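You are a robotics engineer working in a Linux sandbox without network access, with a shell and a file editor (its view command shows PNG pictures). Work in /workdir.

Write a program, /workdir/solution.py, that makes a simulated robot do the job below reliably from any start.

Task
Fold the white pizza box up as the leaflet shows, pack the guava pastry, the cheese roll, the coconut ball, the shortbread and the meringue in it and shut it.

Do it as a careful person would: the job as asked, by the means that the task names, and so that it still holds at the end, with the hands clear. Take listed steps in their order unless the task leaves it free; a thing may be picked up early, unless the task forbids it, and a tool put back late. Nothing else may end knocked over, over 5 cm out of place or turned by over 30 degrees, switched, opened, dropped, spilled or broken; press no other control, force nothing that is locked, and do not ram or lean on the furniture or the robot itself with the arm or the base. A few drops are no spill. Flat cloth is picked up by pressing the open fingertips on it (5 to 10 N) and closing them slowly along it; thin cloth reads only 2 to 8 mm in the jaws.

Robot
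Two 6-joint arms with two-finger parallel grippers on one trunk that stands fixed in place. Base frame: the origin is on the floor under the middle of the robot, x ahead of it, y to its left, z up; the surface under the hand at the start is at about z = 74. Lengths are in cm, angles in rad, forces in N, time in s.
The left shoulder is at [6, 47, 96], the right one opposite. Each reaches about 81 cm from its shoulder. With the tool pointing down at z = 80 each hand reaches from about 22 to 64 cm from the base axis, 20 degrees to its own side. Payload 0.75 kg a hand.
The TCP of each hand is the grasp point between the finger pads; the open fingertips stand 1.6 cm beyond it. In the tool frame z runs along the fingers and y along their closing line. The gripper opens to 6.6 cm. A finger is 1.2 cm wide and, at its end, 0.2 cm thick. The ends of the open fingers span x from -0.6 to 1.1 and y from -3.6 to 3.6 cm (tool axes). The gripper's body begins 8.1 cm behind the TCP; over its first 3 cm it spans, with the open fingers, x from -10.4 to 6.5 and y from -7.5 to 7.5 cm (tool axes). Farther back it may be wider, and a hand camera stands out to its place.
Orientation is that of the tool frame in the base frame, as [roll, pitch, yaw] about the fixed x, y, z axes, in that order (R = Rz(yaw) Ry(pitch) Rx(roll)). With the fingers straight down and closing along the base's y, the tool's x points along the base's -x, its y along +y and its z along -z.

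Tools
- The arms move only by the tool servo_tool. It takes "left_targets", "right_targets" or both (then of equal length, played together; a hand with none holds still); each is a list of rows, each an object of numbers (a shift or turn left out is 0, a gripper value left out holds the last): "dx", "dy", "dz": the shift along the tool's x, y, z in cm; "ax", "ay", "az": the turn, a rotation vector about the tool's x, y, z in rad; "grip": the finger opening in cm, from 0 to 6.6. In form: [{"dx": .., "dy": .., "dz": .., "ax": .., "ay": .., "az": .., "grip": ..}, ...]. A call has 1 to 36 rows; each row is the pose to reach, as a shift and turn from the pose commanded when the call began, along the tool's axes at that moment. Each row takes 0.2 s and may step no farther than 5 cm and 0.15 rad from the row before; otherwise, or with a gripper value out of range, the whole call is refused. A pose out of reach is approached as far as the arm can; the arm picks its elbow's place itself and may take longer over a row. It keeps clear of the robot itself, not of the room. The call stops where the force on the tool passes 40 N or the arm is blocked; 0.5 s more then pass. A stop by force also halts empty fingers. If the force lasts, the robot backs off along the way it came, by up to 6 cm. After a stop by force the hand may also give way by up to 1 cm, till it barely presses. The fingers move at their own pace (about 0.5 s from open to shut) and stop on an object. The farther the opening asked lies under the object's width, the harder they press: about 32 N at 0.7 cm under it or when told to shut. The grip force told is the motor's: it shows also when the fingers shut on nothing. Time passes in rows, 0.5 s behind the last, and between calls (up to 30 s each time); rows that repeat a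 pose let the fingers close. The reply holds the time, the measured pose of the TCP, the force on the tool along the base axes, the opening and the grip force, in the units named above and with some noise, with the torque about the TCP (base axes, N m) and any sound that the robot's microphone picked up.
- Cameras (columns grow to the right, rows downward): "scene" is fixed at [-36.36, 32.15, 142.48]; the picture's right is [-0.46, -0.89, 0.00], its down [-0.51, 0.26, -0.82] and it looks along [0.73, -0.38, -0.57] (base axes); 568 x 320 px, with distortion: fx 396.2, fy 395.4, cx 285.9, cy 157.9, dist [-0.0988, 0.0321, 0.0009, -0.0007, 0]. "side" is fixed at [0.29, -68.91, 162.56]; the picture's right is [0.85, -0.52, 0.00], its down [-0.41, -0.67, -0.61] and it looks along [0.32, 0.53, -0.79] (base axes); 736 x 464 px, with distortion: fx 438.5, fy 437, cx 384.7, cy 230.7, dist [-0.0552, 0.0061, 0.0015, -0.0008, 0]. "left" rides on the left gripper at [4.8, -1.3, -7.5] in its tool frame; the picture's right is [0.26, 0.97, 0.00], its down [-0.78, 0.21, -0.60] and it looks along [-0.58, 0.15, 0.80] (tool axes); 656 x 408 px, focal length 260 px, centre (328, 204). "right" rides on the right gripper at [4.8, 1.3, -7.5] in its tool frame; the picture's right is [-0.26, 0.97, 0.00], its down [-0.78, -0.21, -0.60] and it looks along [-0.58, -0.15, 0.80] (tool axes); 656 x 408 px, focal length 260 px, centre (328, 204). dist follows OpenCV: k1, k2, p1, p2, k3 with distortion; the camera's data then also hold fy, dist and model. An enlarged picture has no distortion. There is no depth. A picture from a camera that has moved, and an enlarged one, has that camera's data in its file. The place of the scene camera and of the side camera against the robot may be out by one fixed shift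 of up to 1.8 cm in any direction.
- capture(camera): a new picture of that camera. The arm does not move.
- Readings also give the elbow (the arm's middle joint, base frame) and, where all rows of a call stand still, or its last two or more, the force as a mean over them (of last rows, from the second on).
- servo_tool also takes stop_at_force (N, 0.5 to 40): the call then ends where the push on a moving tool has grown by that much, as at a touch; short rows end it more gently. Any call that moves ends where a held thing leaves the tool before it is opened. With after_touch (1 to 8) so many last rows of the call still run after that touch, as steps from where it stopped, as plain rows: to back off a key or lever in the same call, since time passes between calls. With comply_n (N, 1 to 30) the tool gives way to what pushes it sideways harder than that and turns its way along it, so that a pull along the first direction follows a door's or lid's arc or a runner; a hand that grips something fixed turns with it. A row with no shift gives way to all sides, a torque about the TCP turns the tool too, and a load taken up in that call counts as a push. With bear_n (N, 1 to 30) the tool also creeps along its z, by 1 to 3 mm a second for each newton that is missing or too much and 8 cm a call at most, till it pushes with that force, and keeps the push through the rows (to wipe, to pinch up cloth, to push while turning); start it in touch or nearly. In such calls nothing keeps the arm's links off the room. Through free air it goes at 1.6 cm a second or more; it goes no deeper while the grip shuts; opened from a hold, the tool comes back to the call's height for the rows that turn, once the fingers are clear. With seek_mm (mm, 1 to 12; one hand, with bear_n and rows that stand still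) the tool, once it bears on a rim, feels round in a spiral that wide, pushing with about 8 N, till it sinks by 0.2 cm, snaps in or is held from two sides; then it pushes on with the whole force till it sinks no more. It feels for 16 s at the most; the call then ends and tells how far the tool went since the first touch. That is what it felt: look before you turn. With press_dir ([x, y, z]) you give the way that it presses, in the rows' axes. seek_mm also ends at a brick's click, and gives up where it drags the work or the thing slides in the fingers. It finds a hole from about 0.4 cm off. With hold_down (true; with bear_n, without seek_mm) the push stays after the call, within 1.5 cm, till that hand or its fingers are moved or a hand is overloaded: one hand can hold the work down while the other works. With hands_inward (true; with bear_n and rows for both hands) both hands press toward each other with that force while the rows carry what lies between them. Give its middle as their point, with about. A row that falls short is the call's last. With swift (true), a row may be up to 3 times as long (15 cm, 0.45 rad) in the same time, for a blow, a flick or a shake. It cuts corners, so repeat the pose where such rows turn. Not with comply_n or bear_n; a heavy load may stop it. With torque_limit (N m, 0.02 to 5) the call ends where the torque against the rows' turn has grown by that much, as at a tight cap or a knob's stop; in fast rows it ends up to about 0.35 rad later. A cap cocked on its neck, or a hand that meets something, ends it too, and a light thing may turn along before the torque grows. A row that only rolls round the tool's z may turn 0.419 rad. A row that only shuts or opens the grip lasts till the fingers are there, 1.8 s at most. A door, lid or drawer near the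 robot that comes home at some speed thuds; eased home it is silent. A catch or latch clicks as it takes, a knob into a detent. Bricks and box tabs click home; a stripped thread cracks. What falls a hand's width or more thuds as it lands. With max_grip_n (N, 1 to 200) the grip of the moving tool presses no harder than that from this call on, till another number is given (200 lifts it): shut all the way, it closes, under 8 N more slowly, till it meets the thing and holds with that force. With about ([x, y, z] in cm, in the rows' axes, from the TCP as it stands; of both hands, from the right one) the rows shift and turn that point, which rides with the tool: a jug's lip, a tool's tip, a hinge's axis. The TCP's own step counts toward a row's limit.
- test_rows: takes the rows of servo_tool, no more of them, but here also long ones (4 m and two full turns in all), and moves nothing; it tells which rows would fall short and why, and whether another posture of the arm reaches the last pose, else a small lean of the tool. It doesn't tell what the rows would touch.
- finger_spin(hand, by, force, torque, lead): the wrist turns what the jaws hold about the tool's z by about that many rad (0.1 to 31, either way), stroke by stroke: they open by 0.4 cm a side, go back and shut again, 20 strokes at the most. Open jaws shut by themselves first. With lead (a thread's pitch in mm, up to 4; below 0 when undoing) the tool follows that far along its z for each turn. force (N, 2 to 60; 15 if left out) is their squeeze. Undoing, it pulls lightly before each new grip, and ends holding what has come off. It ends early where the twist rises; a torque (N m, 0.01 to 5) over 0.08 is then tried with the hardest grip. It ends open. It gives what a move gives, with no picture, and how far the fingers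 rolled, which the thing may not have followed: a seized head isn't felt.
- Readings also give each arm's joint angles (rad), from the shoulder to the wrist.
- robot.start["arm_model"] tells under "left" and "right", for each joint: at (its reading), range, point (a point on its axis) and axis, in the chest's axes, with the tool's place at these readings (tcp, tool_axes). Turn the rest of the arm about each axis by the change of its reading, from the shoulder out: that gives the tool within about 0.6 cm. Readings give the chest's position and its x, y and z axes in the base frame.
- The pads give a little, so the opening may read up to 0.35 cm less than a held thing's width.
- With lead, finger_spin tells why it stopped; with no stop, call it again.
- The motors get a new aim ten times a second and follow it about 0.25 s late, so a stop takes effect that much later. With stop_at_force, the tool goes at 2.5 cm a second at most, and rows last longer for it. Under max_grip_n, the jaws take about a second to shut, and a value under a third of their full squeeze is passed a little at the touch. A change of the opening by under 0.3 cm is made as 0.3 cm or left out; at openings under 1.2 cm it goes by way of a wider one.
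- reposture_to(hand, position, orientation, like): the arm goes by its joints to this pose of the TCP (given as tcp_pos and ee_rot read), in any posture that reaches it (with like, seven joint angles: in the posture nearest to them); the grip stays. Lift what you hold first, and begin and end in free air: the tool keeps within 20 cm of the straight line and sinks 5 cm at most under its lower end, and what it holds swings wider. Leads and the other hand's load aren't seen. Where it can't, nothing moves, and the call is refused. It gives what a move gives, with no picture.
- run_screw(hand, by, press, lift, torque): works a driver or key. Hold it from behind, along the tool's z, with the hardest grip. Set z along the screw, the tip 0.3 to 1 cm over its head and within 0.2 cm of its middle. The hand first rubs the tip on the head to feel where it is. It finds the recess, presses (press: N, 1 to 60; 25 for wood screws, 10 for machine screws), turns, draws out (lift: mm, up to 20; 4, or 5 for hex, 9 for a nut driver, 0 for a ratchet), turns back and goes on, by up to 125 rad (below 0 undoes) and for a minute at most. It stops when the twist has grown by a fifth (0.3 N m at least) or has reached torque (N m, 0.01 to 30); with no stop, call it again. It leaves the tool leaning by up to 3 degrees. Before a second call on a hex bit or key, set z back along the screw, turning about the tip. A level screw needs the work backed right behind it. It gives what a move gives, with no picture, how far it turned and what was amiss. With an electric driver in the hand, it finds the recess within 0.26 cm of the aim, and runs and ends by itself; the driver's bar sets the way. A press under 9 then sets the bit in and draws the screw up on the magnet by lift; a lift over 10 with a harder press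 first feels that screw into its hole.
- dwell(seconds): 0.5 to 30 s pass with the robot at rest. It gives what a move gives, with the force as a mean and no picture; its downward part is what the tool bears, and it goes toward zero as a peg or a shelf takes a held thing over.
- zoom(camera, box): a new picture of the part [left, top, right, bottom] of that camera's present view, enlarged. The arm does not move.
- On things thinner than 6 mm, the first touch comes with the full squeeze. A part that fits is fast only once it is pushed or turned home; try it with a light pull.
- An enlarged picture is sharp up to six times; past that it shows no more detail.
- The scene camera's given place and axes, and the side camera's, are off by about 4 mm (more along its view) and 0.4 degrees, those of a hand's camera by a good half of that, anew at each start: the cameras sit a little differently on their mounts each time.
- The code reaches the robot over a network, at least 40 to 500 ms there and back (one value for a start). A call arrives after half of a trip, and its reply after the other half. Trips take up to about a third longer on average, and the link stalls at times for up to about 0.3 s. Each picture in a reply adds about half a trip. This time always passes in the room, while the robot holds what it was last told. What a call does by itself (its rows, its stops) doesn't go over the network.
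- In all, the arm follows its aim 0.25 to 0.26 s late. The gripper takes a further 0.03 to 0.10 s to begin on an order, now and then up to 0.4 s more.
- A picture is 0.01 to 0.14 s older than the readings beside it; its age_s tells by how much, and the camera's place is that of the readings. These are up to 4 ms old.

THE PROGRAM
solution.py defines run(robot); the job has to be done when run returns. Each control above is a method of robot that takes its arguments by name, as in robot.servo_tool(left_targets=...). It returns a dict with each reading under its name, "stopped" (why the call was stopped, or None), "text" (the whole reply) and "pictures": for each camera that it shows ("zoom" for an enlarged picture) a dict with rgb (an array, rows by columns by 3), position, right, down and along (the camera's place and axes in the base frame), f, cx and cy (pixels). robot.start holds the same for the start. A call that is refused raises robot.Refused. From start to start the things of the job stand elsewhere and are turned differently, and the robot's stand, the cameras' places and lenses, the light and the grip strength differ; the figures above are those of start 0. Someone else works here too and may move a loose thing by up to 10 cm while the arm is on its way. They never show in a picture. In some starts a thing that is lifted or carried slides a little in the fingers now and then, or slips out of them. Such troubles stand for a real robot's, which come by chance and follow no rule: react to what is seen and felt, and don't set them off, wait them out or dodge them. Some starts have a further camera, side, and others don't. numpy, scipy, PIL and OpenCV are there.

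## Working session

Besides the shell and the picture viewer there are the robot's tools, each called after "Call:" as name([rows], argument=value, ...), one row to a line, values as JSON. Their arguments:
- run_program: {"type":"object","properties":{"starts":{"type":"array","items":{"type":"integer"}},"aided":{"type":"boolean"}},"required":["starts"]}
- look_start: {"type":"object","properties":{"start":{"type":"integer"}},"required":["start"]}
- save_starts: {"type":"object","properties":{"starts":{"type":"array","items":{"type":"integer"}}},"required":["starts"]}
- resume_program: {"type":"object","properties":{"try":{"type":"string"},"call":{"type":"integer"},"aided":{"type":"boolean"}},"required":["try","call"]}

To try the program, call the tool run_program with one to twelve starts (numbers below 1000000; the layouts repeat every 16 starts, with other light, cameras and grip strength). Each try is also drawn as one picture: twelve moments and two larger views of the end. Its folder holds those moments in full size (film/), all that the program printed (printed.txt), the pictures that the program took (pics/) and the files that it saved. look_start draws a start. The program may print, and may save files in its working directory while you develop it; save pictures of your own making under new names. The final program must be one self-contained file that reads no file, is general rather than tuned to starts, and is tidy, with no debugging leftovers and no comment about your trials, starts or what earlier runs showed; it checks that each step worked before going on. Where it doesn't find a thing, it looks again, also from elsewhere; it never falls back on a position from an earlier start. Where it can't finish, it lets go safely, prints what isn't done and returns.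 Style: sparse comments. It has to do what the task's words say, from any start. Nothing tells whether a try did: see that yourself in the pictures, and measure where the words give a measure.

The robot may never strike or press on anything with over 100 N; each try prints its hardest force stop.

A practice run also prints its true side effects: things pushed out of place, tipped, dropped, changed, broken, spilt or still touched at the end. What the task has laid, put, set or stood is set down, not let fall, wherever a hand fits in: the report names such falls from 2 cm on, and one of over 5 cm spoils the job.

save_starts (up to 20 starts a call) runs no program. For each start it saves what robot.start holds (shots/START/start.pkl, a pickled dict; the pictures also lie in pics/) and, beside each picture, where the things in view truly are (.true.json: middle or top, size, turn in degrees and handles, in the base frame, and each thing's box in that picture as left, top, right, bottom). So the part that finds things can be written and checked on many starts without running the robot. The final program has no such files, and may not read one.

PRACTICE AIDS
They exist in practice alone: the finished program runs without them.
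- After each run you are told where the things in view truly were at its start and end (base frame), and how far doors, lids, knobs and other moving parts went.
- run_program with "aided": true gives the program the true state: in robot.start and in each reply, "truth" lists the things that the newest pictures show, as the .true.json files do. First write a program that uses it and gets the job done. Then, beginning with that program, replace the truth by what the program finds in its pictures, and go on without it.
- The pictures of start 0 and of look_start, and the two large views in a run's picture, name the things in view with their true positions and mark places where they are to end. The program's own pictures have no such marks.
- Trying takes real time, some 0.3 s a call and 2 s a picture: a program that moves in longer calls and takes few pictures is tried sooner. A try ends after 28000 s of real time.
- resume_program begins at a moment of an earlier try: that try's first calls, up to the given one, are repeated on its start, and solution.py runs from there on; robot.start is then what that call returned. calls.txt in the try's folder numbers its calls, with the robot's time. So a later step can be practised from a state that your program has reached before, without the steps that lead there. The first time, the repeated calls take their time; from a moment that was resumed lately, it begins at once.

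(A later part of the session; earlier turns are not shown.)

Call:
run_program(starts=[102,86,98,99], aided=true)

```text
start 102: the program ran to its end; ended at 192 s after 96 calls; force stops 0; side effects: none; picture: runs/068_start102/film.png
truly, at the start (base frame, cm): white pizza box middle [39.6, -26.8, 74.1], turned -178.0 degrees; guava pastry middle [58.7, 1.4, 75.4], turned 97.0 degrees; white pizza box inside top [39.6, -27.0, 74.3], turned -178.0 degrees; cheese roll middle [57.5, 9.8, 75.5], turned 97.0 degrees; coconut ball middle [50.1, 1.1, 75.8], turned 92.0 degrees; shortbread middle [46.7, 9.3, 75.3], turned 92.0 degrees; meringue middle [41.4, 0.7, 75.9], turned 94.0 degrees; white pizza box front wall middle [39.1, -14.7, 74.1], turned to -0.0 degrees (shut 90.0, open 0.0); white pizza box wall top middle [39.0, -12.0, 74.1], turned to -0.0 degrees (shut 90.0, open 0.0); white pizza box inner wall middle [38.9, -9.3, 74.1], turned to 0.0 degrees (shut 90.0, open 0.0); white pizza box right front ear middle [25.6, -15.1, 74.1], turned to -0.0 degrees (shut 90.0, open 0.0); white pizza box right side middle [26.1, -27.4, 74.1], turned to 0.0 degrees (shut 90.0, open 0.0); white pizza box left front ear middle [52.7, -14.0, 74.1], turned to -0.0 degrees (shut 90.0, open 0.0); white pizza box left side middle [53.2, -26.2, 74.1], turned to 0.0 degrees (shut 90.0, open 0.0); white pizza box back wall middle [40.1, -38.9, 74.1], turned to -0.0 degrees (shut 90.0, open 0.0); white pizza box right back ear middle [26.6, -39.4, 74.1], turned to 0.0 degrees (shut 90.0, open 0.0)
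truly, at the end (base frame, cm): white pizza box middle [39.6, -26.8, 74.1], turned -178.0 degrees; guava pastry middle [58.7, 1.5, 75.4], turned 97.0 degrees; white pizza box inside top [39.6, -27.0, 74.3], turned -178.0 degrees; cheese roll middle [57.9, 9.9, 75.5], turned 96.0 degrees; coconut ball middle [50.1, 1.1, 75.8], turned 92.0 degrees; shortbread middle [46.6, 9.3, 75.3], turned 92.0 degrees; meringue middle [41.4, 0.7, 75.9], turned 94.0 degrees; baking sheet middle [49.9, 5.3, 74.4], turned 93.0 degrees; white pizza box left front ear middle [52.7, -14.0, 74.1], turned to -0.0 degrees (shut 90.0, open 0.0); white pizza box inner wall middle [38.9, -9.3, 74.1], turned to 0.0 degrees (shut 90.0, open 0.0); white pizza box right lid wing middle [28.0, -51.2, 74.1], turned to 0.0 degrees (shut 90.0, open 0.0); white pizza box wall top middle [39.0, -12.0, 74.1], turned to -0.0 degrees (shut 90.0, open 0.0); white pizza box right back ear middle [26.6, -39.4, 74.1], turned to 0.0 degrees (shut 90.0, open 0.0); white pizza box lid middle [40.6, -50.4, 74.1], turned to 0.0 degrees (shut 90.0, open 0.0); white pizza box front wall middle [39.1, -14.7, 74.1], turned to -0.0 degrees (shut 90.0, open 0.0); white pizza box back wall middle [40.1, -38.9, 74.1], turned to -0.0 degrees (shut 90.0, open 0.0)
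truly, parts that move: white pizza box front wall turns from 90 (shut) to 0 (open) degrees: -0 at the start, -0 to -0 on the way, -0 at the end; white pizza box wall top turns from 90 (shut) to 0 (open) degrees: -0 at the start, -0 to -0 on the way, -0 at the end; white pizza box inner wall turns from 90 (shut) to 0 (open) degrees: 0 at the start, 0 to 0 on the way, 0 at the end; white pizza box right front ear turns from 90 (shut) to 0 (open) degrees: -0 at the start, -0 to -0 on the way, -0 at the end; white pizza box right side turns from 90 (shut) to 0 (open) degrees: 0 at the start, 0 to 0 on the way, 0 at the end; white pizza box left front ear turns from 90 (shut) to 0 (open) degrees: -0 at the start, -0 to -0 on the way, -0 at the end; white pizza box left side turns from 90 (shut) to 0 (open) degrees: 0 at the start, 0 to 0 on the way, 0 at the end; white pizza box back wall turns from 90 (shut) to 0 (open) degrees: -0 at the start, -0 to -0 on the way, -0 at the end

start 86: the program ran to its end; ended at 293 s after 130 calls; force stops 0; side effects: none; picture: runs/068_start86/film.png
truly, at the start (base frame, cm): white pizza box middle [39.6, -26.8, 74.1], turned -178.0 degrees; guava pastry middle [58.7, 1.4, 75.4], turned 97.0 degrees; white pizza box inside top [39.6, -27.0, 74.3], turned -178.0 degrees; cheese roll middle [57.5, 9.8, 75.5], turned 97.0 degrees; coconut ball middle [50.1, 1.1, 75.8], turned 92.0 degrees; shortbread middle [46.7, 9.3, 75.3], turned 92.0 degrees; meringue middle [41.4, 0.7, 75.9], turned 94.0 degrees; white pizza box right side middle [26.1, -27.4, 74.1], turned to 0.0 degrees (shut 90.0, open 0.0); white pizza box back wall middle [40.1, -38.9, 74.1], turned to -0.0 degrees (shut 90.0, open 0.0);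 white pizza box front wall middle [39.1, -14.7, 74.1], turned to -0.0 degrees (shut 90.0, open 0.0); white pizza box right back ear middle [26.6, -39.4, 74.1], turned to 0.0 degrees (shut 90.0, open 0.0); white pizza box wall top middle [39.0, -12.0, 74.1], turned to -0.0 degrees (shut 90.0, open 0.0); white pizza box right front ear middle [25.6, -15.1, 74.1], turned to -0.0 degrees (shut 90.0, open 0.0); white pizza box left side middle [53.2, -26.2, 74.1], turned to 0.0 degrees (shut 90.0, open 0.0); white pizza box inner wall middle [38.9, -9.3, 74.1], turned to 0.0 degrees (shut 90.0, open 0.0); white pizza box left back ear middle [53.7, -38.2, 74.1], turned to 0.0 degrees (shut 90.0, open 0.0)
truly, at the end (base frame, cm): white pizza box middle [39.6, -26.8, 74.1], turned -178.0 degrees; guava pastry middle [62.5, -0.9, 75.4], turned 93.0 degrees; white pizza box inside top [39.6, -27.0, 74.3], turned -178.0 degrees; cheese roll middle [58.7, 9.4, 75.5], turned 96.0 degrees; coconut ball middle [50.9, 0.8, 75.8], turned 92.0 degrees; shortbread middle [47.5, 9.0, 75.3], turned 92.0 degrees; meringue middle [42.3, 0.4, 75.9], turned 94.0 degrees; baking sheet middle [50.9, 4.9, 74.4], turned 93.0 degrees; white pizza box left front ear middle [52.7, -14.0, 74.1], turned to -0.0 degrees (shut 90.0, open 0.0); white pizza box inner wall middle [38.9, -9.3, 74.1], turned to 0.0 degrees (shut 90.0, open 0.0); white pizza box wall top middle [39.0, -12.0, 74.1], turned to -0.0 degrees (shut 90.0, open 0.0); white pizza box front wall middle [39.1, -14.7, 74.1], turned to -0.0 degrees (shut 90.0, open 0.0); white pizza box right lid wing middle [28.0, -51.2, 74.1], turned to 0.0 degrees (shut 90.0, open 0.0); white pizza box left side middle [53.2, -26.2, 74.1],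 turned to 0.0 degrees (shut 90.0, open 0.0); white pizza box right back ear middle [26.6, -39.4, 74.1], turned to 0.0 degrees (shut 90.0, open 0.0); white pizza box lid middle [40.6, -50.4, 74.1], turned to 0.0 degrees (shut 90.0, open 0.0)
truly, parts that move: white pizza box right side turns from 90 (shut) to 0 (open) degrees: 0 at the start, 0 to 0 on the way, 0 at the end; white pizza box back wall turns from 90 (shut) to 0 (open) degrees: -0 at the start, -0 to -0 on the way, -0 at the end; white pizza box front wall turns from 90 (shut) to 0 (open) degrees: -0 at the start, -0 to -0 on the way, -0 at the end; white pizza box right back ear turns from 90 (shut) to 0 (open) degrees: 0 at the start, 0 to 0 on the way, 0 at the end; white pizza box wall top turns from 90 (shut) to 0 (open) degrees: -0 at the start, -0 to -0 on the way, -0 at the end; white pizza box right front ear turns from 90 (shut) to 0 (open) degrees: -0 at the start, -0 to -0 on the way, -0 at the end; white pizza box left side turns from 90 (shut) to 0 (open) degrees: 0 at the start, 0 to 0 on the way, 0 at the end; white pizza box inner wall turns from 90 (shut) to 0 (open) degrees: 0 at the start, 0 to 0 on the way, 0 at the end

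start 98: the program ran to its end; ended at 254 s after 130 calls; force stops 0; side effects: sweet cheese broken; picture: runs/068_start98/film.png
truly, at the start (base frame, cm): white pizza box middle [33.9, -20.3, 74.1], turned -173.0 degrees; guava pastry middle [49.7, 5.0, 75.4], turned 72.0 degrees; white pizza box inside top [33.9, -20.4, 74.3], turned -173.0 degrees; cheese roll middle [52.1, 13.1, 75.5], turned 72.0 degrees; coconut ball middle [41.6, 8.4, 75.8], turned 67.0 degrees; shortbread middle [42.0, 17.3, 75.3], turned 67.0 degrees; meringue middle [33.6, 11.7, 75.9], turned 69.0 degrees; white pizza box left side middle [47.4, -18.7, 74.1], turned to 0.0 degrees (shut 90.0, open 0.0); white pizza box front wall middle [32.5, -8.3, 74.1], turned to -0.0 degrees (shut 90.0, open 0.0); white pizza box wall top middle [32.2, -5.6, 74.1], turned to -0.0 degrees (shut 90.0, open 0.0); white pizza box left front ear middle [46.0, -6.6, 74.1], turned to -0.0 degrees (shut 90.0, open 0.0); white pizza box inner wall middle [31.9, -2.9, 74.1], turned to 0.0 degrees (shut 90.0, open 0.0); white pizza box back wall middle [35.3, -32.3, 74.1], turned to -0.0 degrees (shut 90.0, open 0.0); white pizza box left back ear middle [48.7, -30.7, 74.1], turned to 0.0 degrees (shut 90.0, open 0.0); white pizza box right side middle [20.4, -21.8, 74.1], turned to 0.0 degrees (shut 90.0, open 0.0); white pizza box right front ear middle [19.0, -9.7, 74.1], turned to -0.0 degrees (shut 90.0, open 0.0)
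truly, at the end (base frame, cm): white pizza box middle [33.9, -20.3, 74.1], turned -173.0 degrees; guava pastry middle [49.8, 4.8, 75.4], turned 72.0 degrees; white pizza box inside top [33.9, -20.4, 74.3], turned -173.0 degrees; cheese roll middle [52.6, 13.3, 75.5], turned 72.0 degrees; coconut ball middle [41.6, 8.4, 75.8], turned 67.0 degrees; shortbread middle [42.0, 17.3, 75.3], turned 67.0 degrees; meringue middle [33.6, 11.7, 75.9], turned 69.0 degrees; baking sheet middle [43.2, 12.2, 74.4], turned 67.0 degrees; white pizza box left front ear middle [46.0, -6.6, 74.1], turned to -0.0 degrees (shut 90.0, open 0.0); white pizza box inner wall middle [31.9, -2.9, 74.1], turned to 0.0 degrees (shut 90.0, open 0.0); white pizza box wall top middle [32.2, -5.6, 74.1], turned to -0.0 degrees (shut 90.0, open 0.0); white pizza box front wall middle [32.5, -8.3, 74.1], turned to -0.0 degrees (shut 90.0, open 0.0); white pizza box left side middle [47.4, -18.7, 74.1], turned to 0.0 degrees (shut 90.0, open 0.0); white pizza box right lid wing middle [24.1, -45.5, 74.1], turned to 0.0 degrees (shut 90.0, open 0.0); white pizza box lid middle [36.6, -43.7, 74.1], turned to 0.0 degrees (shut 90.0, open 0.0); white pizza box lid flap middle [37.9, -54.8, 74.1], turned to 0.0 degrees (shut 90.0, open 0.0)
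truly, parts that move: white pizza box left side turns from 90 (shut) to 0 (open) degrees: 0 at the start, 0 to 0 on the way, 0 at the end; white pizza box front wall turns from 90 (shut) to 0 (open) degrees: -0 at the start, -0 to -0 on the way, -0 at the end; white pizza box wall top turns from 90 (shut) to 0 (open) degrees: -0 at the start, -0 to -0 on the way, -0 at the end; white pizza box left front ear turns from 90 (shut) to 0 (open) degrees: -0 at the start, -0 to -0 on the way, -0 at the end; white pizza box inner wall turns from 90 (shut) to 0 (open) degrees: 0 at the start, 0 to 0 on the way, 0 at the end; white pizza box back wall turns from 90 (shut) to 0 (open) degrees: -0 at the start, -0 to -0 on the way, -0 at the end; white pizza box left back ear turns from 90 (shut) to 0 (open) degrees: 0 at the start, 0 to 0 on the way, 0 at the end; white pizza box right side turns from 90 (shut) to 0 (open) degrees: 0 at the start, 0 to 0 on the way, 0 at the end

start 99: the program ran to its end; ended at 262 s after 131 calls; force stops 0; side effects: none; picture: runs/068_start99/film.png
truly, at the start (base frame, cm): white pizza box middle [34.3, -25.3, 74.1], turned -166.0 degrees; guava pastry middle [36.3, 13.4, 75.4], turned -40.0 degrees; white pizza box inside top [34.3, -25.4, 74.3], turned -166.0 degrees; cheese roll middle [42.9, 8.1, 75.5], turned -40.0 degrees; coconut ball middle [42.4, 19.6, 75.8], turned -45.0 degrees; shortbread middle [50.5, 15.9, 75.3], turned -45.0 degrees; meringue middle [48.4, 25.8, 75.9], turned -43.0 degrees; white pizza box left side middle [47.4, -22.0, 74.1], turned to 0.0 degrees (shut 90.0, open 0.0); white pizza box left front ear middle [44.5, -10.1, 74.1], turned to -0.0 degrees (shut 90.0, open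 0.0); white pizza box front wall middle [31.4, -13.5, 74.1], turned to -0.0 degrees (shut 90.0, open 0.0); white pizza box wall top middle [30.7, -10.9, 74.1], turned to -0.0 degrees (shut 90.0, open 0.0); white pizza box inner wall middle [30.1, -8.3, 74.1], turned to 0.0 degrees (shut 90.0, open 0.0); white pizza box left back ear middle [50.3, -33.7, 74.1], turned to 0.0 degrees (shut 90.0, open 0.0); white pizza box back wall middle [37.2, -37.0, 74.1], turned to -0.0 degrees (shut 90.0, open 0.0); leaflet middle [67.1, -29.3, 87.3], turned -92.0 degrees; white pizza box right side middle [21.1, -28.5, 74.1], turned to 0.0 degrees (shut 90.0, open 0.0)
truly, at the end (base frame, cm): white pizza box middle [34.3, -25.3, 74.1], turned -166.0 degrees; guava pastry middle [35.9, 13.7, 75.4], turned -40.0 degrees; white pizza box inside top [34.3, -25.4, 74.3], turned -166.0 degrees; cheese roll middle [42.7, 8.1, 75.5], turned -41.0 degrees; coconut ball middle [42.4, 19.5, 75.8], turned -45.0 degrees; shortbread middle [50.6, 15.8, 75.3], turned -45.0 degrees; meringue middle [48.5, 25.7, 75.9], turned -43.0 degrees; baking sheet middle [45.5, 16.5, 74.4], turned -44.0 degrees; white pizza box inner wall middle [30.1, -8.3, 74.1], turned to 0.0 degrees (shut 90.0, open 0.0); white pizza box wall top middle [30.7, -10.9, 74.1], turned to -0.0 degrees (shut 90.0, open 0.0); white pizza box left front ear middle [44.5, -10.1, 74.1], turned to -0.0 degrees (shut 90.0, open 0.0); white pizza box front wall middle [31.4, -13.5, 74.1], turned to -0.0 degrees (shut 90.0, open 0.0); white pizza box right lid wing middle [27.8, -51.5, 74.1], turned to 0.0 degrees (shut 90.0, open 0.0); white pizza box right back ear middle [24.0, -40.2, 74.1], turned to 0.0 degrees (shut 90.0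, open 0.0); white pizza box lid middle [39.9, -48.2, 74.1], turned to 0.0 degrees (shut 90.0, open 0.0); white pizza box back wall middle [37.2, -37.0, 74.1], turned to -0.0 degrees (shut 90.0, open 0.0)
truly, parts that move: white pizza box left side turns from 90 (shut) to 0 (open) degrees: 0 at the start, 0 to 0 on the way, 0 at the end; white pizza box left front ear turns from 90 (shut) to 0 (open) degrees: -0 at the start, -0 to -0 on the way, -0 at the end; white pizza box front wall turns from 90 (shut) to 0 (open) degrees: -0 at the start, -0 to -0 on the way, -0 at the end; white pizza box wall top turns from 90 (shut) to 0 (open) degrees: -0 at the start, -0 to -0 on the way, -0 at the end; white pizza box inner wall turns from 90 (shut) to 0 (open) degrees: 0 at the start, 0 to 0 on the way, 0 at the end; white pizza box left back ear turns from 90 (shut) to 0 (open) degrees: 0 at the start, 0 to 0 on the way, 0 at the end; white pizza box back wall turns from 90 (shut) to 0 (open) degrees: -0 at the start, -0 to -0 on the way, -0 at the end; white pizza box right side turns from 90 (shut) to 0 (open) degrees: 0 at the start, 0 to 0 on the way, 0 at the end
```

```bash
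cd /workdir; for d in runs/068_*; do echo $d; grep -v -E "^   (ok|NO)" $d/log.txt; done
```

```text
runs/068_start102
begin 23:21:02
cheese roll left 25 369.0
  A 3.91>2.65/1.4 3.93>2.69/1.4 3.98>2.71/1.3 3.82>2.48/3.5 3.89>2.65/1.7 4.05>2.53/2.9 4.14>2.53/3.0 4.03>2.74/1.1 3.93>2.69/0.5 3.77>2.42/4.1 4.03>2.76/1.3 3.96>2.46/2.6 4.07>2.42/3.7 4.12>2.51/2.3 3.91>2.65/1.5 3.93>2.67/1.0
  B 4.07>2.46/2.7 4.07>2.46/3.1 4.07>2.48/2.9 3.98>2.69/1.2 4.00>2.74/0.9 4.14>2.51/2.4 4.12>2.51/3.0 4.00>2.74/0.6 4.03>2.76/0.7 3.96>2.69/1.2 4.07>2.48/2.5 3.89>2.62/1.7 4.03>2.76/0.9 4.05>2.42/3.4 3.82>2.51/2.5 3.80>2.48/2.5
Traceback (most recent call last):
  File "/workdir/dev/tracing.py", line 24, in guard
    try: f()
         ~^^
  File "solution.py", line 29, in <lambda>
    guard(lambda: test(g))
                  ~~~~^^^
  File "solution.py", line 13, in test
    g.use(side); arm=g.arms[side]; width=PASTRIES[name][0]
    ~~~~~^^^^^^
  File "/workdir/dev/hands.py", line 106, in use
    other = OTHER[side]
            ~~~~~^^^^^^
KeyError: None

end 23:27:53 412 cpu 6
runs/068_start86
begin 23:21:03
cheese roll left 25 366.0
  A 3.81>2.50/3.6 4.10>2.50/3.2 3.81>2.50/3.0 4.10>2.46/3.3 3.97>2.69/1.1 3.90>2.72/0.5 4.13>2.53/2.7 4.03>2.75/0.9 3.94>2.69/0.6 3.97>2.72/0.8 4.00>2.75/1.0 3.84>2.53/2.0 3.84>2.53/2.5 3.81>2.50/2.5 3.81>2.50/2.5 4.00>2.72/0.7
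  B 3.94>2.66/1.4 3.87>2.62/1.6 3.84>2.53/2.9 4.13>2.50/2.8 3.90>2.66/1.5 3.84>2.62/1.8 4.13>2.53/3.1 4.13>2.50/2.7 4.00>2.75/0.8 4.03>2.75/0.1 4.06>2.69/0.6 3.81>2.50/2.8 4.00>2.72/0.9 4.03>2.75/1.4 4.06>2.43/3.6 4.03>2.30/3.3
guava pastry left 43 293.0
  A 5.89>4.13/0.2 5.82>4.32/0.2 5.82>4.32/0.0 6.02>4.22/0.0 6.02>4.22/0.0 5.92>4.32/0.1 5.92>4.32/0.2
  B 5.73>0.03/0.0 5.73>0.00/1.3 5.92>0.00/18.2 5.82>0.03/0.0 6.02>0.00/2.0 5.82>0.03/0.1 5.98>0.00/0.1
end 23:30:40 578 cpu 6
runs/068_start98
begin 23:21:12
cheese roll left 25 342.0
  A 3.90>2.64/1.3 3.84>2.52/2.5 4.11>2.67/1.4 4.08>2.40/3.9 4.02>2.73/0.7 4.02>2.76/0.4 3.87>2.61/1.7 4.02>2.76/0.9 3.96>2.70/1.0 3.90>2.64/1.6 3.84>2.52/2.8 4.11>2.43/0.7 3.84>2.37/1.0 4.08>2.49/0.0 3.87>2.31/0.5 3.81>2.25/1.9
  B 4.05>2.19/2.2 3.90>2.34/0.8 4.02>2.19/2.0 4.11>2.25/0.9 3.84>2.28/0.7 3.87>2.31/0.9 3.81>2.25/1.5 3.84>2.28/1.3 3.87>2.31/0.7 3.90>2.10/2.7 4.11>2.25/1.0 3.96>2.07/3.9 3.87>2.28/1.1 4.08>2.25/1.5 4.14>2.28/1.3 3.87>2.31/0.6
guava pastry left 25 252.0
  A 5.88>4.59/0.7 6.00>4.71/1.1 5.94>4.65/0.5 5.88>4.59/0.5 6.00>4.35/1.5 5.85>4.59/0.7 5.88>4.29/2.0
  B 6.00>4.26/2.1 5.85>4.59/0.9 6.00>4.26/2.4 5.97>4.23/2.9 5.82>4.56/0.5 5.94>4.23/2.2 5.91>4.38/1.8
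end 23:30:19 547 cpu 5
runs/068_start99
begin 23:21:12
cheese roll left 25 228.0
  A 3.81>2.48/2.6 3.95>2.50/3.4 4.10>2.69/1.2 3.98>2.70/0.8 3.90>2.66/1.4 3.97>2.69/1.1 3.98>2.72/0.5 4.13>2.53/3.0 4.13>2.67/0.6 3.87>2.64/1.7 3.84>2.53/2.2 3.82>2.53/2.0 3.82>2.53/2.7 4.02>2.74/1.1 4.03>2.77/0.3 3.97>2.70/0.6
  B 3.90>2.66/2.4 3.86>2.54/1.8 3.94>2.67/1.3 3.97>2.70/0.6 3.81>2.51/2.5 3.90>2.74/0.8 4.03>2.75/1.1 3.86>2.62/1.8 3.94>2.67/1.3 3.87>2.62/1.2 3.94>2.67/1.0 3.87>2.64/1.5 3.94>2.69/1.6 4.08>2.30/4.4 3.87>2.59/1.5 3.90>2.62/0.4
guava pastry left 25 138.0
  A 5.90>4.26/2.9 5.95>4.26/2.3 5.95>4.26/2.5 5.74>4.42/1.3 5.81>4.56/1.0 5.76>4.42/1.4 5.82>4.56/0.7
  B 5.95>3.97/1.7 5.89>3.94/1.4 5.97>4.34/1.5 6.03>4.46/1.1 5.95>4.34/1.7 5.94>4.30/1.3 5.79>4.51/0.6
end 23:30:31 560 cpu 6
```

```bash
cd /workdir && ls dev && wc -l dev/*.py && cat build.py
```

```text
__pycache__
an1.py
an2.py
an3.py
an4.py
arm.py
base0.py
dbg.py
fingerfit.py
fit0.py
fold.py
hands.py
job.py
last.sh
lay.py
lid.py
model.py
mosaic.npy
pack.py
paint.py
pastry.py
rig.py
roll.py
scene.py
sheet.py
sim.py
tracing.py
util.py
    20 dev/an1.py
    38 dev/an2.py
    19 dev/an3.py
     9 dev/an4.py
   124 dev/arm.py
    29 dev/base0.py
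   130 dev/dbg.py
    42 dev/fingerfit.py
    37 dev/fit0.py
   285 dev/fold.py
   352 dev/hands.py
    66 dev/job.py
    20 dev/lay.py
   197 dev/lid.py
   195 dev/model.py
   327 dev/pack.py
   137 dev/paint.py
    77 dev/pastry.py
   322 dev/rig.py
   201 dev/roll.py
    46 dev/scene.py
    16 dev/sheet.py
   145 dev/sim.py
    26 dev/tracing.py
    29 dev/util.py
  2889 total
import re,ast,sys
HEAD='''"""Fold a pizza box from its flat blank, pack five pastries in it and shut the lid.

A model of the blank is fitted to the hand cameras' pictures, which gives the box's place, its folds and the arms'
own errors. Every stroke is planned in the box's frame, and looked at afterwards.
"""
import copy
import re
from functools import partial

import cv2
import numpy as np
from scipy.spatial.transform import Rotation as Rot
'''
parts=[]
for m in 'model arm paint rig scene pastry hands fold roll lid pack job'.split():
    s=open(f'dev/{m}.py').read()
    s=re.sub(r'^(from \S+ import .*|import \S+.*)\n','',s,flags=re.M)
    s=re.sub(r'^    def note(_seen)?\(.*\n        pass\n\n','',s,flags=re.M)
    s=re.sub(r'^ +self\.(note(_seen)?\(|choice = ).*\n','',s,flags=re.M)
    parts.append(s.strip('\n'))
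out=HEAD
for p in parts:
    out=out.rstrip('\n')
    last_code=out.split('\n')[-1].startswith((' ','\t')) and not re.search(r'\n\n[A-Z_]+[^\n]*(\n[^\n]+)*$',out)
    out+=('\n\n\n' if last_code or p.startswith(('def ','class ')) else '\n\n')+p+'\n'
tree=ast.parse(out)
names=[n.name for n in tree.body if isinstance(n,(ast.FunctionDef,ast.ClassDef))]+[t.id for n in tree.body if isinstance(n,ast.Assign) for x in n.targets for t in ast.walk(x) if isinstance(t,ast.Name) and isinstance(t.ctx,ast.Store)]
dups={n for n in names if names.count(n)>1}
assert not dups,dups
defs=[n.name for n in ast.walk(tree) if isinstance(n,ast.FunctionDef)]+names
unused=[n for n in dict.fromkeys(defs) if len(re.findall(r'\b'+n+r'\b',out))<2 and n not in('run','__init__','__call__')]
attrs={a for a in re.findall(r'self\.(\w+)',out) if len(re.findall(r'\.'+a+r'\b',out))<2 and a not in defs}
print('unused',unused,'attrs',attrs,'lines',out.count('\n'))
assert not re.search(r'\bnote\(|truth|open\(|pickle',out)
open(sys.argv[1] if len(sys.argv)>1 else 'solution.py','w').write(out)
```

```bash
cd /workdir && cat dev/lid.py dev/job.py
```

```text
from roll import *
from functools import partial

PINCH = np.array([[-1.0, 0, 0], [0, 0, 1], [0, 1, 0]])
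PACKING = (32.0, -8.0)
RIM = (-0.5, 9.1, 5.15)


class Shutter(Roller):
    def roomy(self, stops, leans, towards, yaws=range(-135, 181, 45)):
        """Turns of a shut hand that clear the box at all these stops, each a point and the folds then; best first."""
        found = []
        for turn in ((y, k, t) for k in leans for t in towards for y in yaws):
            room = 1.5
            for p, folds in stops:
                room = min(room, leeway({**self.folds, **folds}, frame(upright(*turn), p), 0)) if room > 0.1 else 0
            if room > 0.1:
                found.append((0.01 * turn[1] - room, turn))
        return [turn for _, turn in sorted(found)]

    def aim_left(self, box, stops, turns):
        """The first of these turns in which the left hand reaches all the stops."""
        arm = self.arms['left']
        for turn in turns:
            poses = [box @ frame(upright(*turn), p) for p, _ in stops]
            if all(off_platform(T) and arm.spans(T) for T in poses) and all(arm.posture(T) is not None for T in poses):
                self.choice = turn
                return upright(*turn)
        return None

    def anchorage(self, point, folds, leans=(12, 20, 26, 31, 36, 42, 48)):
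        stops = [(np.array(point) + step, folds) for step in ((0, 0, 0.2), (0, 0.5, 6.5 - 0.7 * point[2]), (0, 7, 8 - 0.7 * point[2]))]
        return stops, self.roomy(stops, leans, (90, 105, 120), (-90, 90, 0))

    def anchor(self, stops, turns, force=15.0, look=False):
        """Hold the tray down with the left hand's shut fingertips; gives the way out again."""
        R = self.aim_left(self.box(), stops, turns)
        if R is None:
            raise Unfinished('the left hand cannot hold the box')
        self.hop('left', self.box() @ frame(R, stops[2][0]), WIDE if look else 0, 11)
        if look:
            self.glance([self.shot('left')], drift=0.6)
        way = [self.box() @ frame(R, p) for p, _ in stops]
        self.move('left', [(way[2], 0)] * 3 * look + [(way[1], 0), (raised(way[0], 1), 0)], 2)
        self.learn('left')
        self.move('left', [(way[0], 0), (way[0], 0, np.r_[-force * UP, 0, 0, 0])], 2)
        self.note(f'anchor {self.choice}', 'left')
        return [(T, 0) for T in way]

    def flap_hold(self, box, back, lid, lean, grip=0.0, out=0.0, pull=0.0):
        F = panel_frames({'back': back, 'lid': lid, 'flap': 90 + lean - back - lid})
        return box @ F['flap'] @ frame(PINCH, (5, -34.3 - out, 0)), grip, np.r_[-pull * (box @ F['lid'])[:3, 1], 0, 0, 0]

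    def lift_path(self, box):
        """(back, lid, lean) up and down again, with as much lean as the wrist allows."""
        for lean in (54, 49, 44):
            up = [(3, 8, 5), (8, 14, 10), (20, 18, 16), (35, 18, 26), (50, 17, 35), (79, 15, lean)]
            down = [(50, 10, lean), (36, 6, lean), (25, 4, lean)]
            if all(self.reaches('right', self.flap_hold(box, *p)[0]) for p in (up[-1], up[0], down[0], down[-1])):
                return up, down
        return None

    def see_lid(self, guesses):
        self.use('right')
        for _ in range(2):
            self.hop('right', self.box() @ frame(upright(0), (-2, -6, 27) if guesses[0]['back'] < 60 else (-6, 0, 27)), WIDE, 27)
            if self.see(guesses):
                return

    def raise_lid(self):
        """Hold the tray down and lift the lid by its flap until the back wall stands."""
        hold = self.anchorage((-5, -1, THICK), {})
        self.fixed -= {'back', 'lid'}
        for _ in range(4):
            if not self.make_room(PACKING, lambda box: self.lift_path(box) and self.aim_left(box, *hold) is not None, 2.0):
                raise Unfinished('there is no room to raise the lid')
            rest = self.folds['back'], self.folds['lid'], max(0, self.folds['back'] + self.folds['lid'] - 5)
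            self.stand_over(lambda: self.flap_hold(self.box(), *rest, out=7)[0])
            B, path = self.box(), self.lift_path(self.box())
            if path is None:
                continue
            up, down = path
            way_out = self.anchor(*hold, 20)
            self.move('right', [self.flap_hold(B, *rest, w, out) for w, out in ((WIDE, 0), (4, 0), (2, 0), (1, 0), (0, 0), (0, 0))], 2, max_grip_n=200)
            self.note('pinched')
            if self.move('right', [self.flap_hold(B, *p, pull=4) for p in up if sum(p[:2]) > sum(rest[:2])], 1.4, 0.08):
                self.note('lifted')
                self.move('right', [self.flap_hold(B, *p) for p in down], 1.8)
            T = self.arms['right'].pose(self.arms['right'].aim)
            self.move('right', [(T, 2), (T, 4), (T, WIDE), (T @ frame(p=[0, 0, -7]), WIDE)])
            self.move('left', way_out)
            self.note('raised')
            self.see_lid([{'back': a, 'lid': 4, 'flap': 80} for a in (25, 12, 38, 0)])
            if self.folds['back'] + self.folds['lid'] > 13:
                return
        raise Unfinished('the lid does not stay up')

    def behind_lid(self, box, back, lid, force=0.0):
        """The shut fingertips on the lid's outer face."""
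        pitch = np.interp(back + lid, [35, 70, 120, 150], [68, 62, 50, 30])
        F = panel_frames({'back': back, 'lid': lid})['lid']
        thumb = (0, -14.4 - np.interp(back + lid, [70, 130], [14, 10.5]), -0.3)
        return box @ frame(upright(0, pitch, -90), apply(F, thumb)), 0.0, np.r_[-force * UP, 0, 0, 0]

    def astride_lid(self, box, back, lid, force=0.0):
        """One fingertip on the lid and one on the back wall, which a lid with a soft crease doesn't draw up."""
        F = panel_frames({'back': back, 'lid': lid})
        high = apply(F['lid'], (0, -np.interp(back, [80, 88], [16, 20]), -0.2))
        across = high - apply(F['back'], (0, -13.4, -0.2))
        R = upright(0, min(np.degrees(np.arctan2(across[2], across[1])), np.interp(back, [50, 85], [55, 63])), -90)
        opening = np.linalg.norm(across)
        return box @ frame(R, high - R[:, 1] * opening / 2), opening, np.r_[-force * UP, 0, 0, 0]

    def before_flap(self, box, R, lid, flap):
        """The shut fingertips on the flap's outer face near its edge, but above the rim."""
        F = panel_frames({'back': 90, 'lid': min(lid, 79) - 2, 'flap': flap})['flap']
        p = apply(F, [RIM[0], -35.8, -THICK / 2]) + [0, 0.43, -0.25]
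        return frame(R, apply(box, [*p[:2], max(p[2], 5.9)])), 0.0

    def tip_lid_over(self, push, arc, first, lever):
        """Push the lid over from behind until its wings are between the sides, unless they catch."""
        self.hop('right', frame(p=-8 * self.box()[:3, 1]) @ arc[0][0], 0, 23)
        self.note('behind')
        self.move('right', arc, 1.5)
        self.note('over')
        for lids in np.split(np.linspace(first, 67, 12), 4):
            entered = self.move('right', [push(88, a) for a in lids], 0.7)
            self.note('wings')
            if not entered or self.error('right')[2] > 0.4 + 0.8 * lever:
                return False
        return True

    def tuck_flap(self, push, tip, lever):
        """The left hand steers the flap in as the lid sinks; a lid that stays high has its flap on the rim."""
        B = self.box()
        R, out, level = tip[:3, :3], B[:3, 1], self.error('right')[2]

        def lower(lids, flaps):
            self.send({'right': self.plan(self.arms['right'], [push(88, a) for a in lids]),
                       'left': self.plan(self.arms['left'], [self.before_flap(B, R, *p) for p in zip(lids, flaps)])})
            self.note('lowered')

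        tuck = [self.before_flap(B, R, 65, a) for a in (60, 75, 88, 110)]
        self.move('left', [(tip, 0), (frame(p=3 * out + UP) @ tip, 0), (frame(p=2 * out + 0.5 * UP) @ tuck[0][0], 0)] + tuck, 0.8)
        self.note('tucked', 'left')
        for first, bend in ((67, 128), (76, 140), (76, 152)):
            lids = np.arange(first, 87)
            lower(lids, np.interp(lids, [67, 77, 81, 86], [110, bend, bend, 108]))
            inside = self.error('right')[2] - level < 1.25 * lever
            if inside:
                break
        else:
            lower([80, 75, 70], [108, 100, 90])
        self.move('left', [(frame(p=2 * out + UP) @ tip, 0)], 1.0)
        return inside

    def press_lid(self, push):
        """Press the lid home, and leave it slowly."""
        self.move('right', [push(88, 91)] + [push(88, 93, 12)] * 4, 0.5)
        self.note('pressed')
        T, opening, _ = push(88, 91)
        self.move('right', [(raised(T, by), opening) for by in (0, 1, 2, 3, 5, 7)], 1.0)
        self.move('right', [(frame(p=-8 * self.box()[:3, 1] + 18 * UP) @ T, WIDE)])
        self.note('shut')

    def bring_lid_down(self):
        B = self.box()
        pose, first, lever = (self.behind_lid, 33, 0.75) if self.folds['lid'] < 25 else (self.astride_lid, 42, 0.4)
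        push = partial(pose, B)
        arc = [self.behind_lid(B, *p) for p in np.linspace((-15, 42), (60, 36), 12)] + [push(*p) for p in np.linspace((60, 36), (88, first), 6)]
        way_out = self.anchor(*self.anchorage(RIM, {'back': 88, 'lid': 50}, (43, 48)), 14, look=True)
        entered = self.tip_lid_over(push, arc, first, lever)
        if entered and self.tuck_flap(push, way_out[0][0], lever):
            self.move('left', way_out[-1:])
            return self.press_lid(push)
        if entered:
            self.move('left', way_out[-1:])
        self.move('right', arc[:2:-1], 2)
        self.back_off('right', 4)
        self.move('left', way_out[2 * entered:])

    def shut_lid(self):
        self.see_lid([{'back': self.folds['back']}])
        pressed = False
        for _ in range(5):
            pressed = not pressed and self.folds['back'] + self.folds['lid'] > 155 and self.folds['flap'] > 30
            if pressed:
                self.hop('right', raised(self.behind_lid(self.box(), 88, 80)[0], 4), 0, 14)
                self.press_lid(partial(self.behind_lid, self.box()))
            else:
                self.bring_lid_down()
            self.see_lid([dict(zip(('back', 'lid', 'flap', 'wing+', 'wing-'), (*a, 87, 87)))
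                          for a in ((88, 93, 88), (87, 80, 80), (87, 82, 45), (80, 60, 70), (65, 40, 70), (52, 50, 65), (45, 32, 70), (42, 18, 70))])
            self.note('seen')
            if 176 < self.folds['back'] + self.folds['lid'] < 190 and self.folds['flap'] > 30:
                return
        raise Unfinished('the lid does not stay shut')
from pack import *


class Job(Packer):
    def fold_sides(self):
        for name in SIDES:
            self.crease(name, 78)

    def fold_ears(self):
        for name in ('fear+', 'bear+', 'bear-', 'fear-'):
            self.tuck_ear(name)
            if name[0] == 'f':
                self.press_ear(name)

    def fold_front(self):
        self.crease('top', 73)
        if self.folds['inner'] > self.folds['top']:
            self.crease('top', 80)
        self.crease('front', 39)

    def fold_lid(self):
        for name in ('wing-', 'wing+'):
            self.crease(name, 86, 2)
        self.crease('flap', 71)
        for name in ('bear+', 'bear-'):
            self.press_ear(name)

    def retreat(self):
        """Put down what is held, and bring both hands up and away from the box."""
        if self.load:
            self.put_back()
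        for side in ('left', 'right'):
            if self.arms[side].pose()[2, 3] < TABLE + 9:
                self.back_off(side, 7, WIDE if side == 'right' else None)
            self.park(side)

    def work(self):
        """Do the steps in turn, each again after a fresh look if it fails. Gives what is not done."""
        steps = [('finding the box', self.survey), ('folding the sides up', self.fold_sides),
                 ('folding the ears in', self.fold_ears), ('raising the front wall', self.fold_front),
                 ('rolling the front wall in', self.roll_in), ('creasing the wings and the flap', self.fold_lid),
                 ('raising the lid', self.raise_lid), ('packing the pastries', self.pack), ('shutting the lid', self.shut_lid)]
        troubles = (Unfinished, OutOfReach, self.robot.Refused)
        failures = 0
        while steps and failures < 3:
            try:
                if failures:
                    self.retreat()
                    self.overview()
                steps[0][1]()
                self.note('DONE ' + steps[0][0])
                steps, failures = steps[1:], 0
            except troubles as trouble:
                print(f'{steps[0][0]}: {trouble}')
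                self.note(f'TROUBLE {steps[0][0]}: {trouble!r}')
                failures += 1
        try:
            self.retreat()
        except troubles as trouble:
            print(f'clearing the hands: {trouble}')
        return [name for name, _ in steps]


def run(robot):
    left = Job(robot).work()
    print('Not done: ' + ', '.join(left) if left else 'The box is folded, packed and shut.')
```

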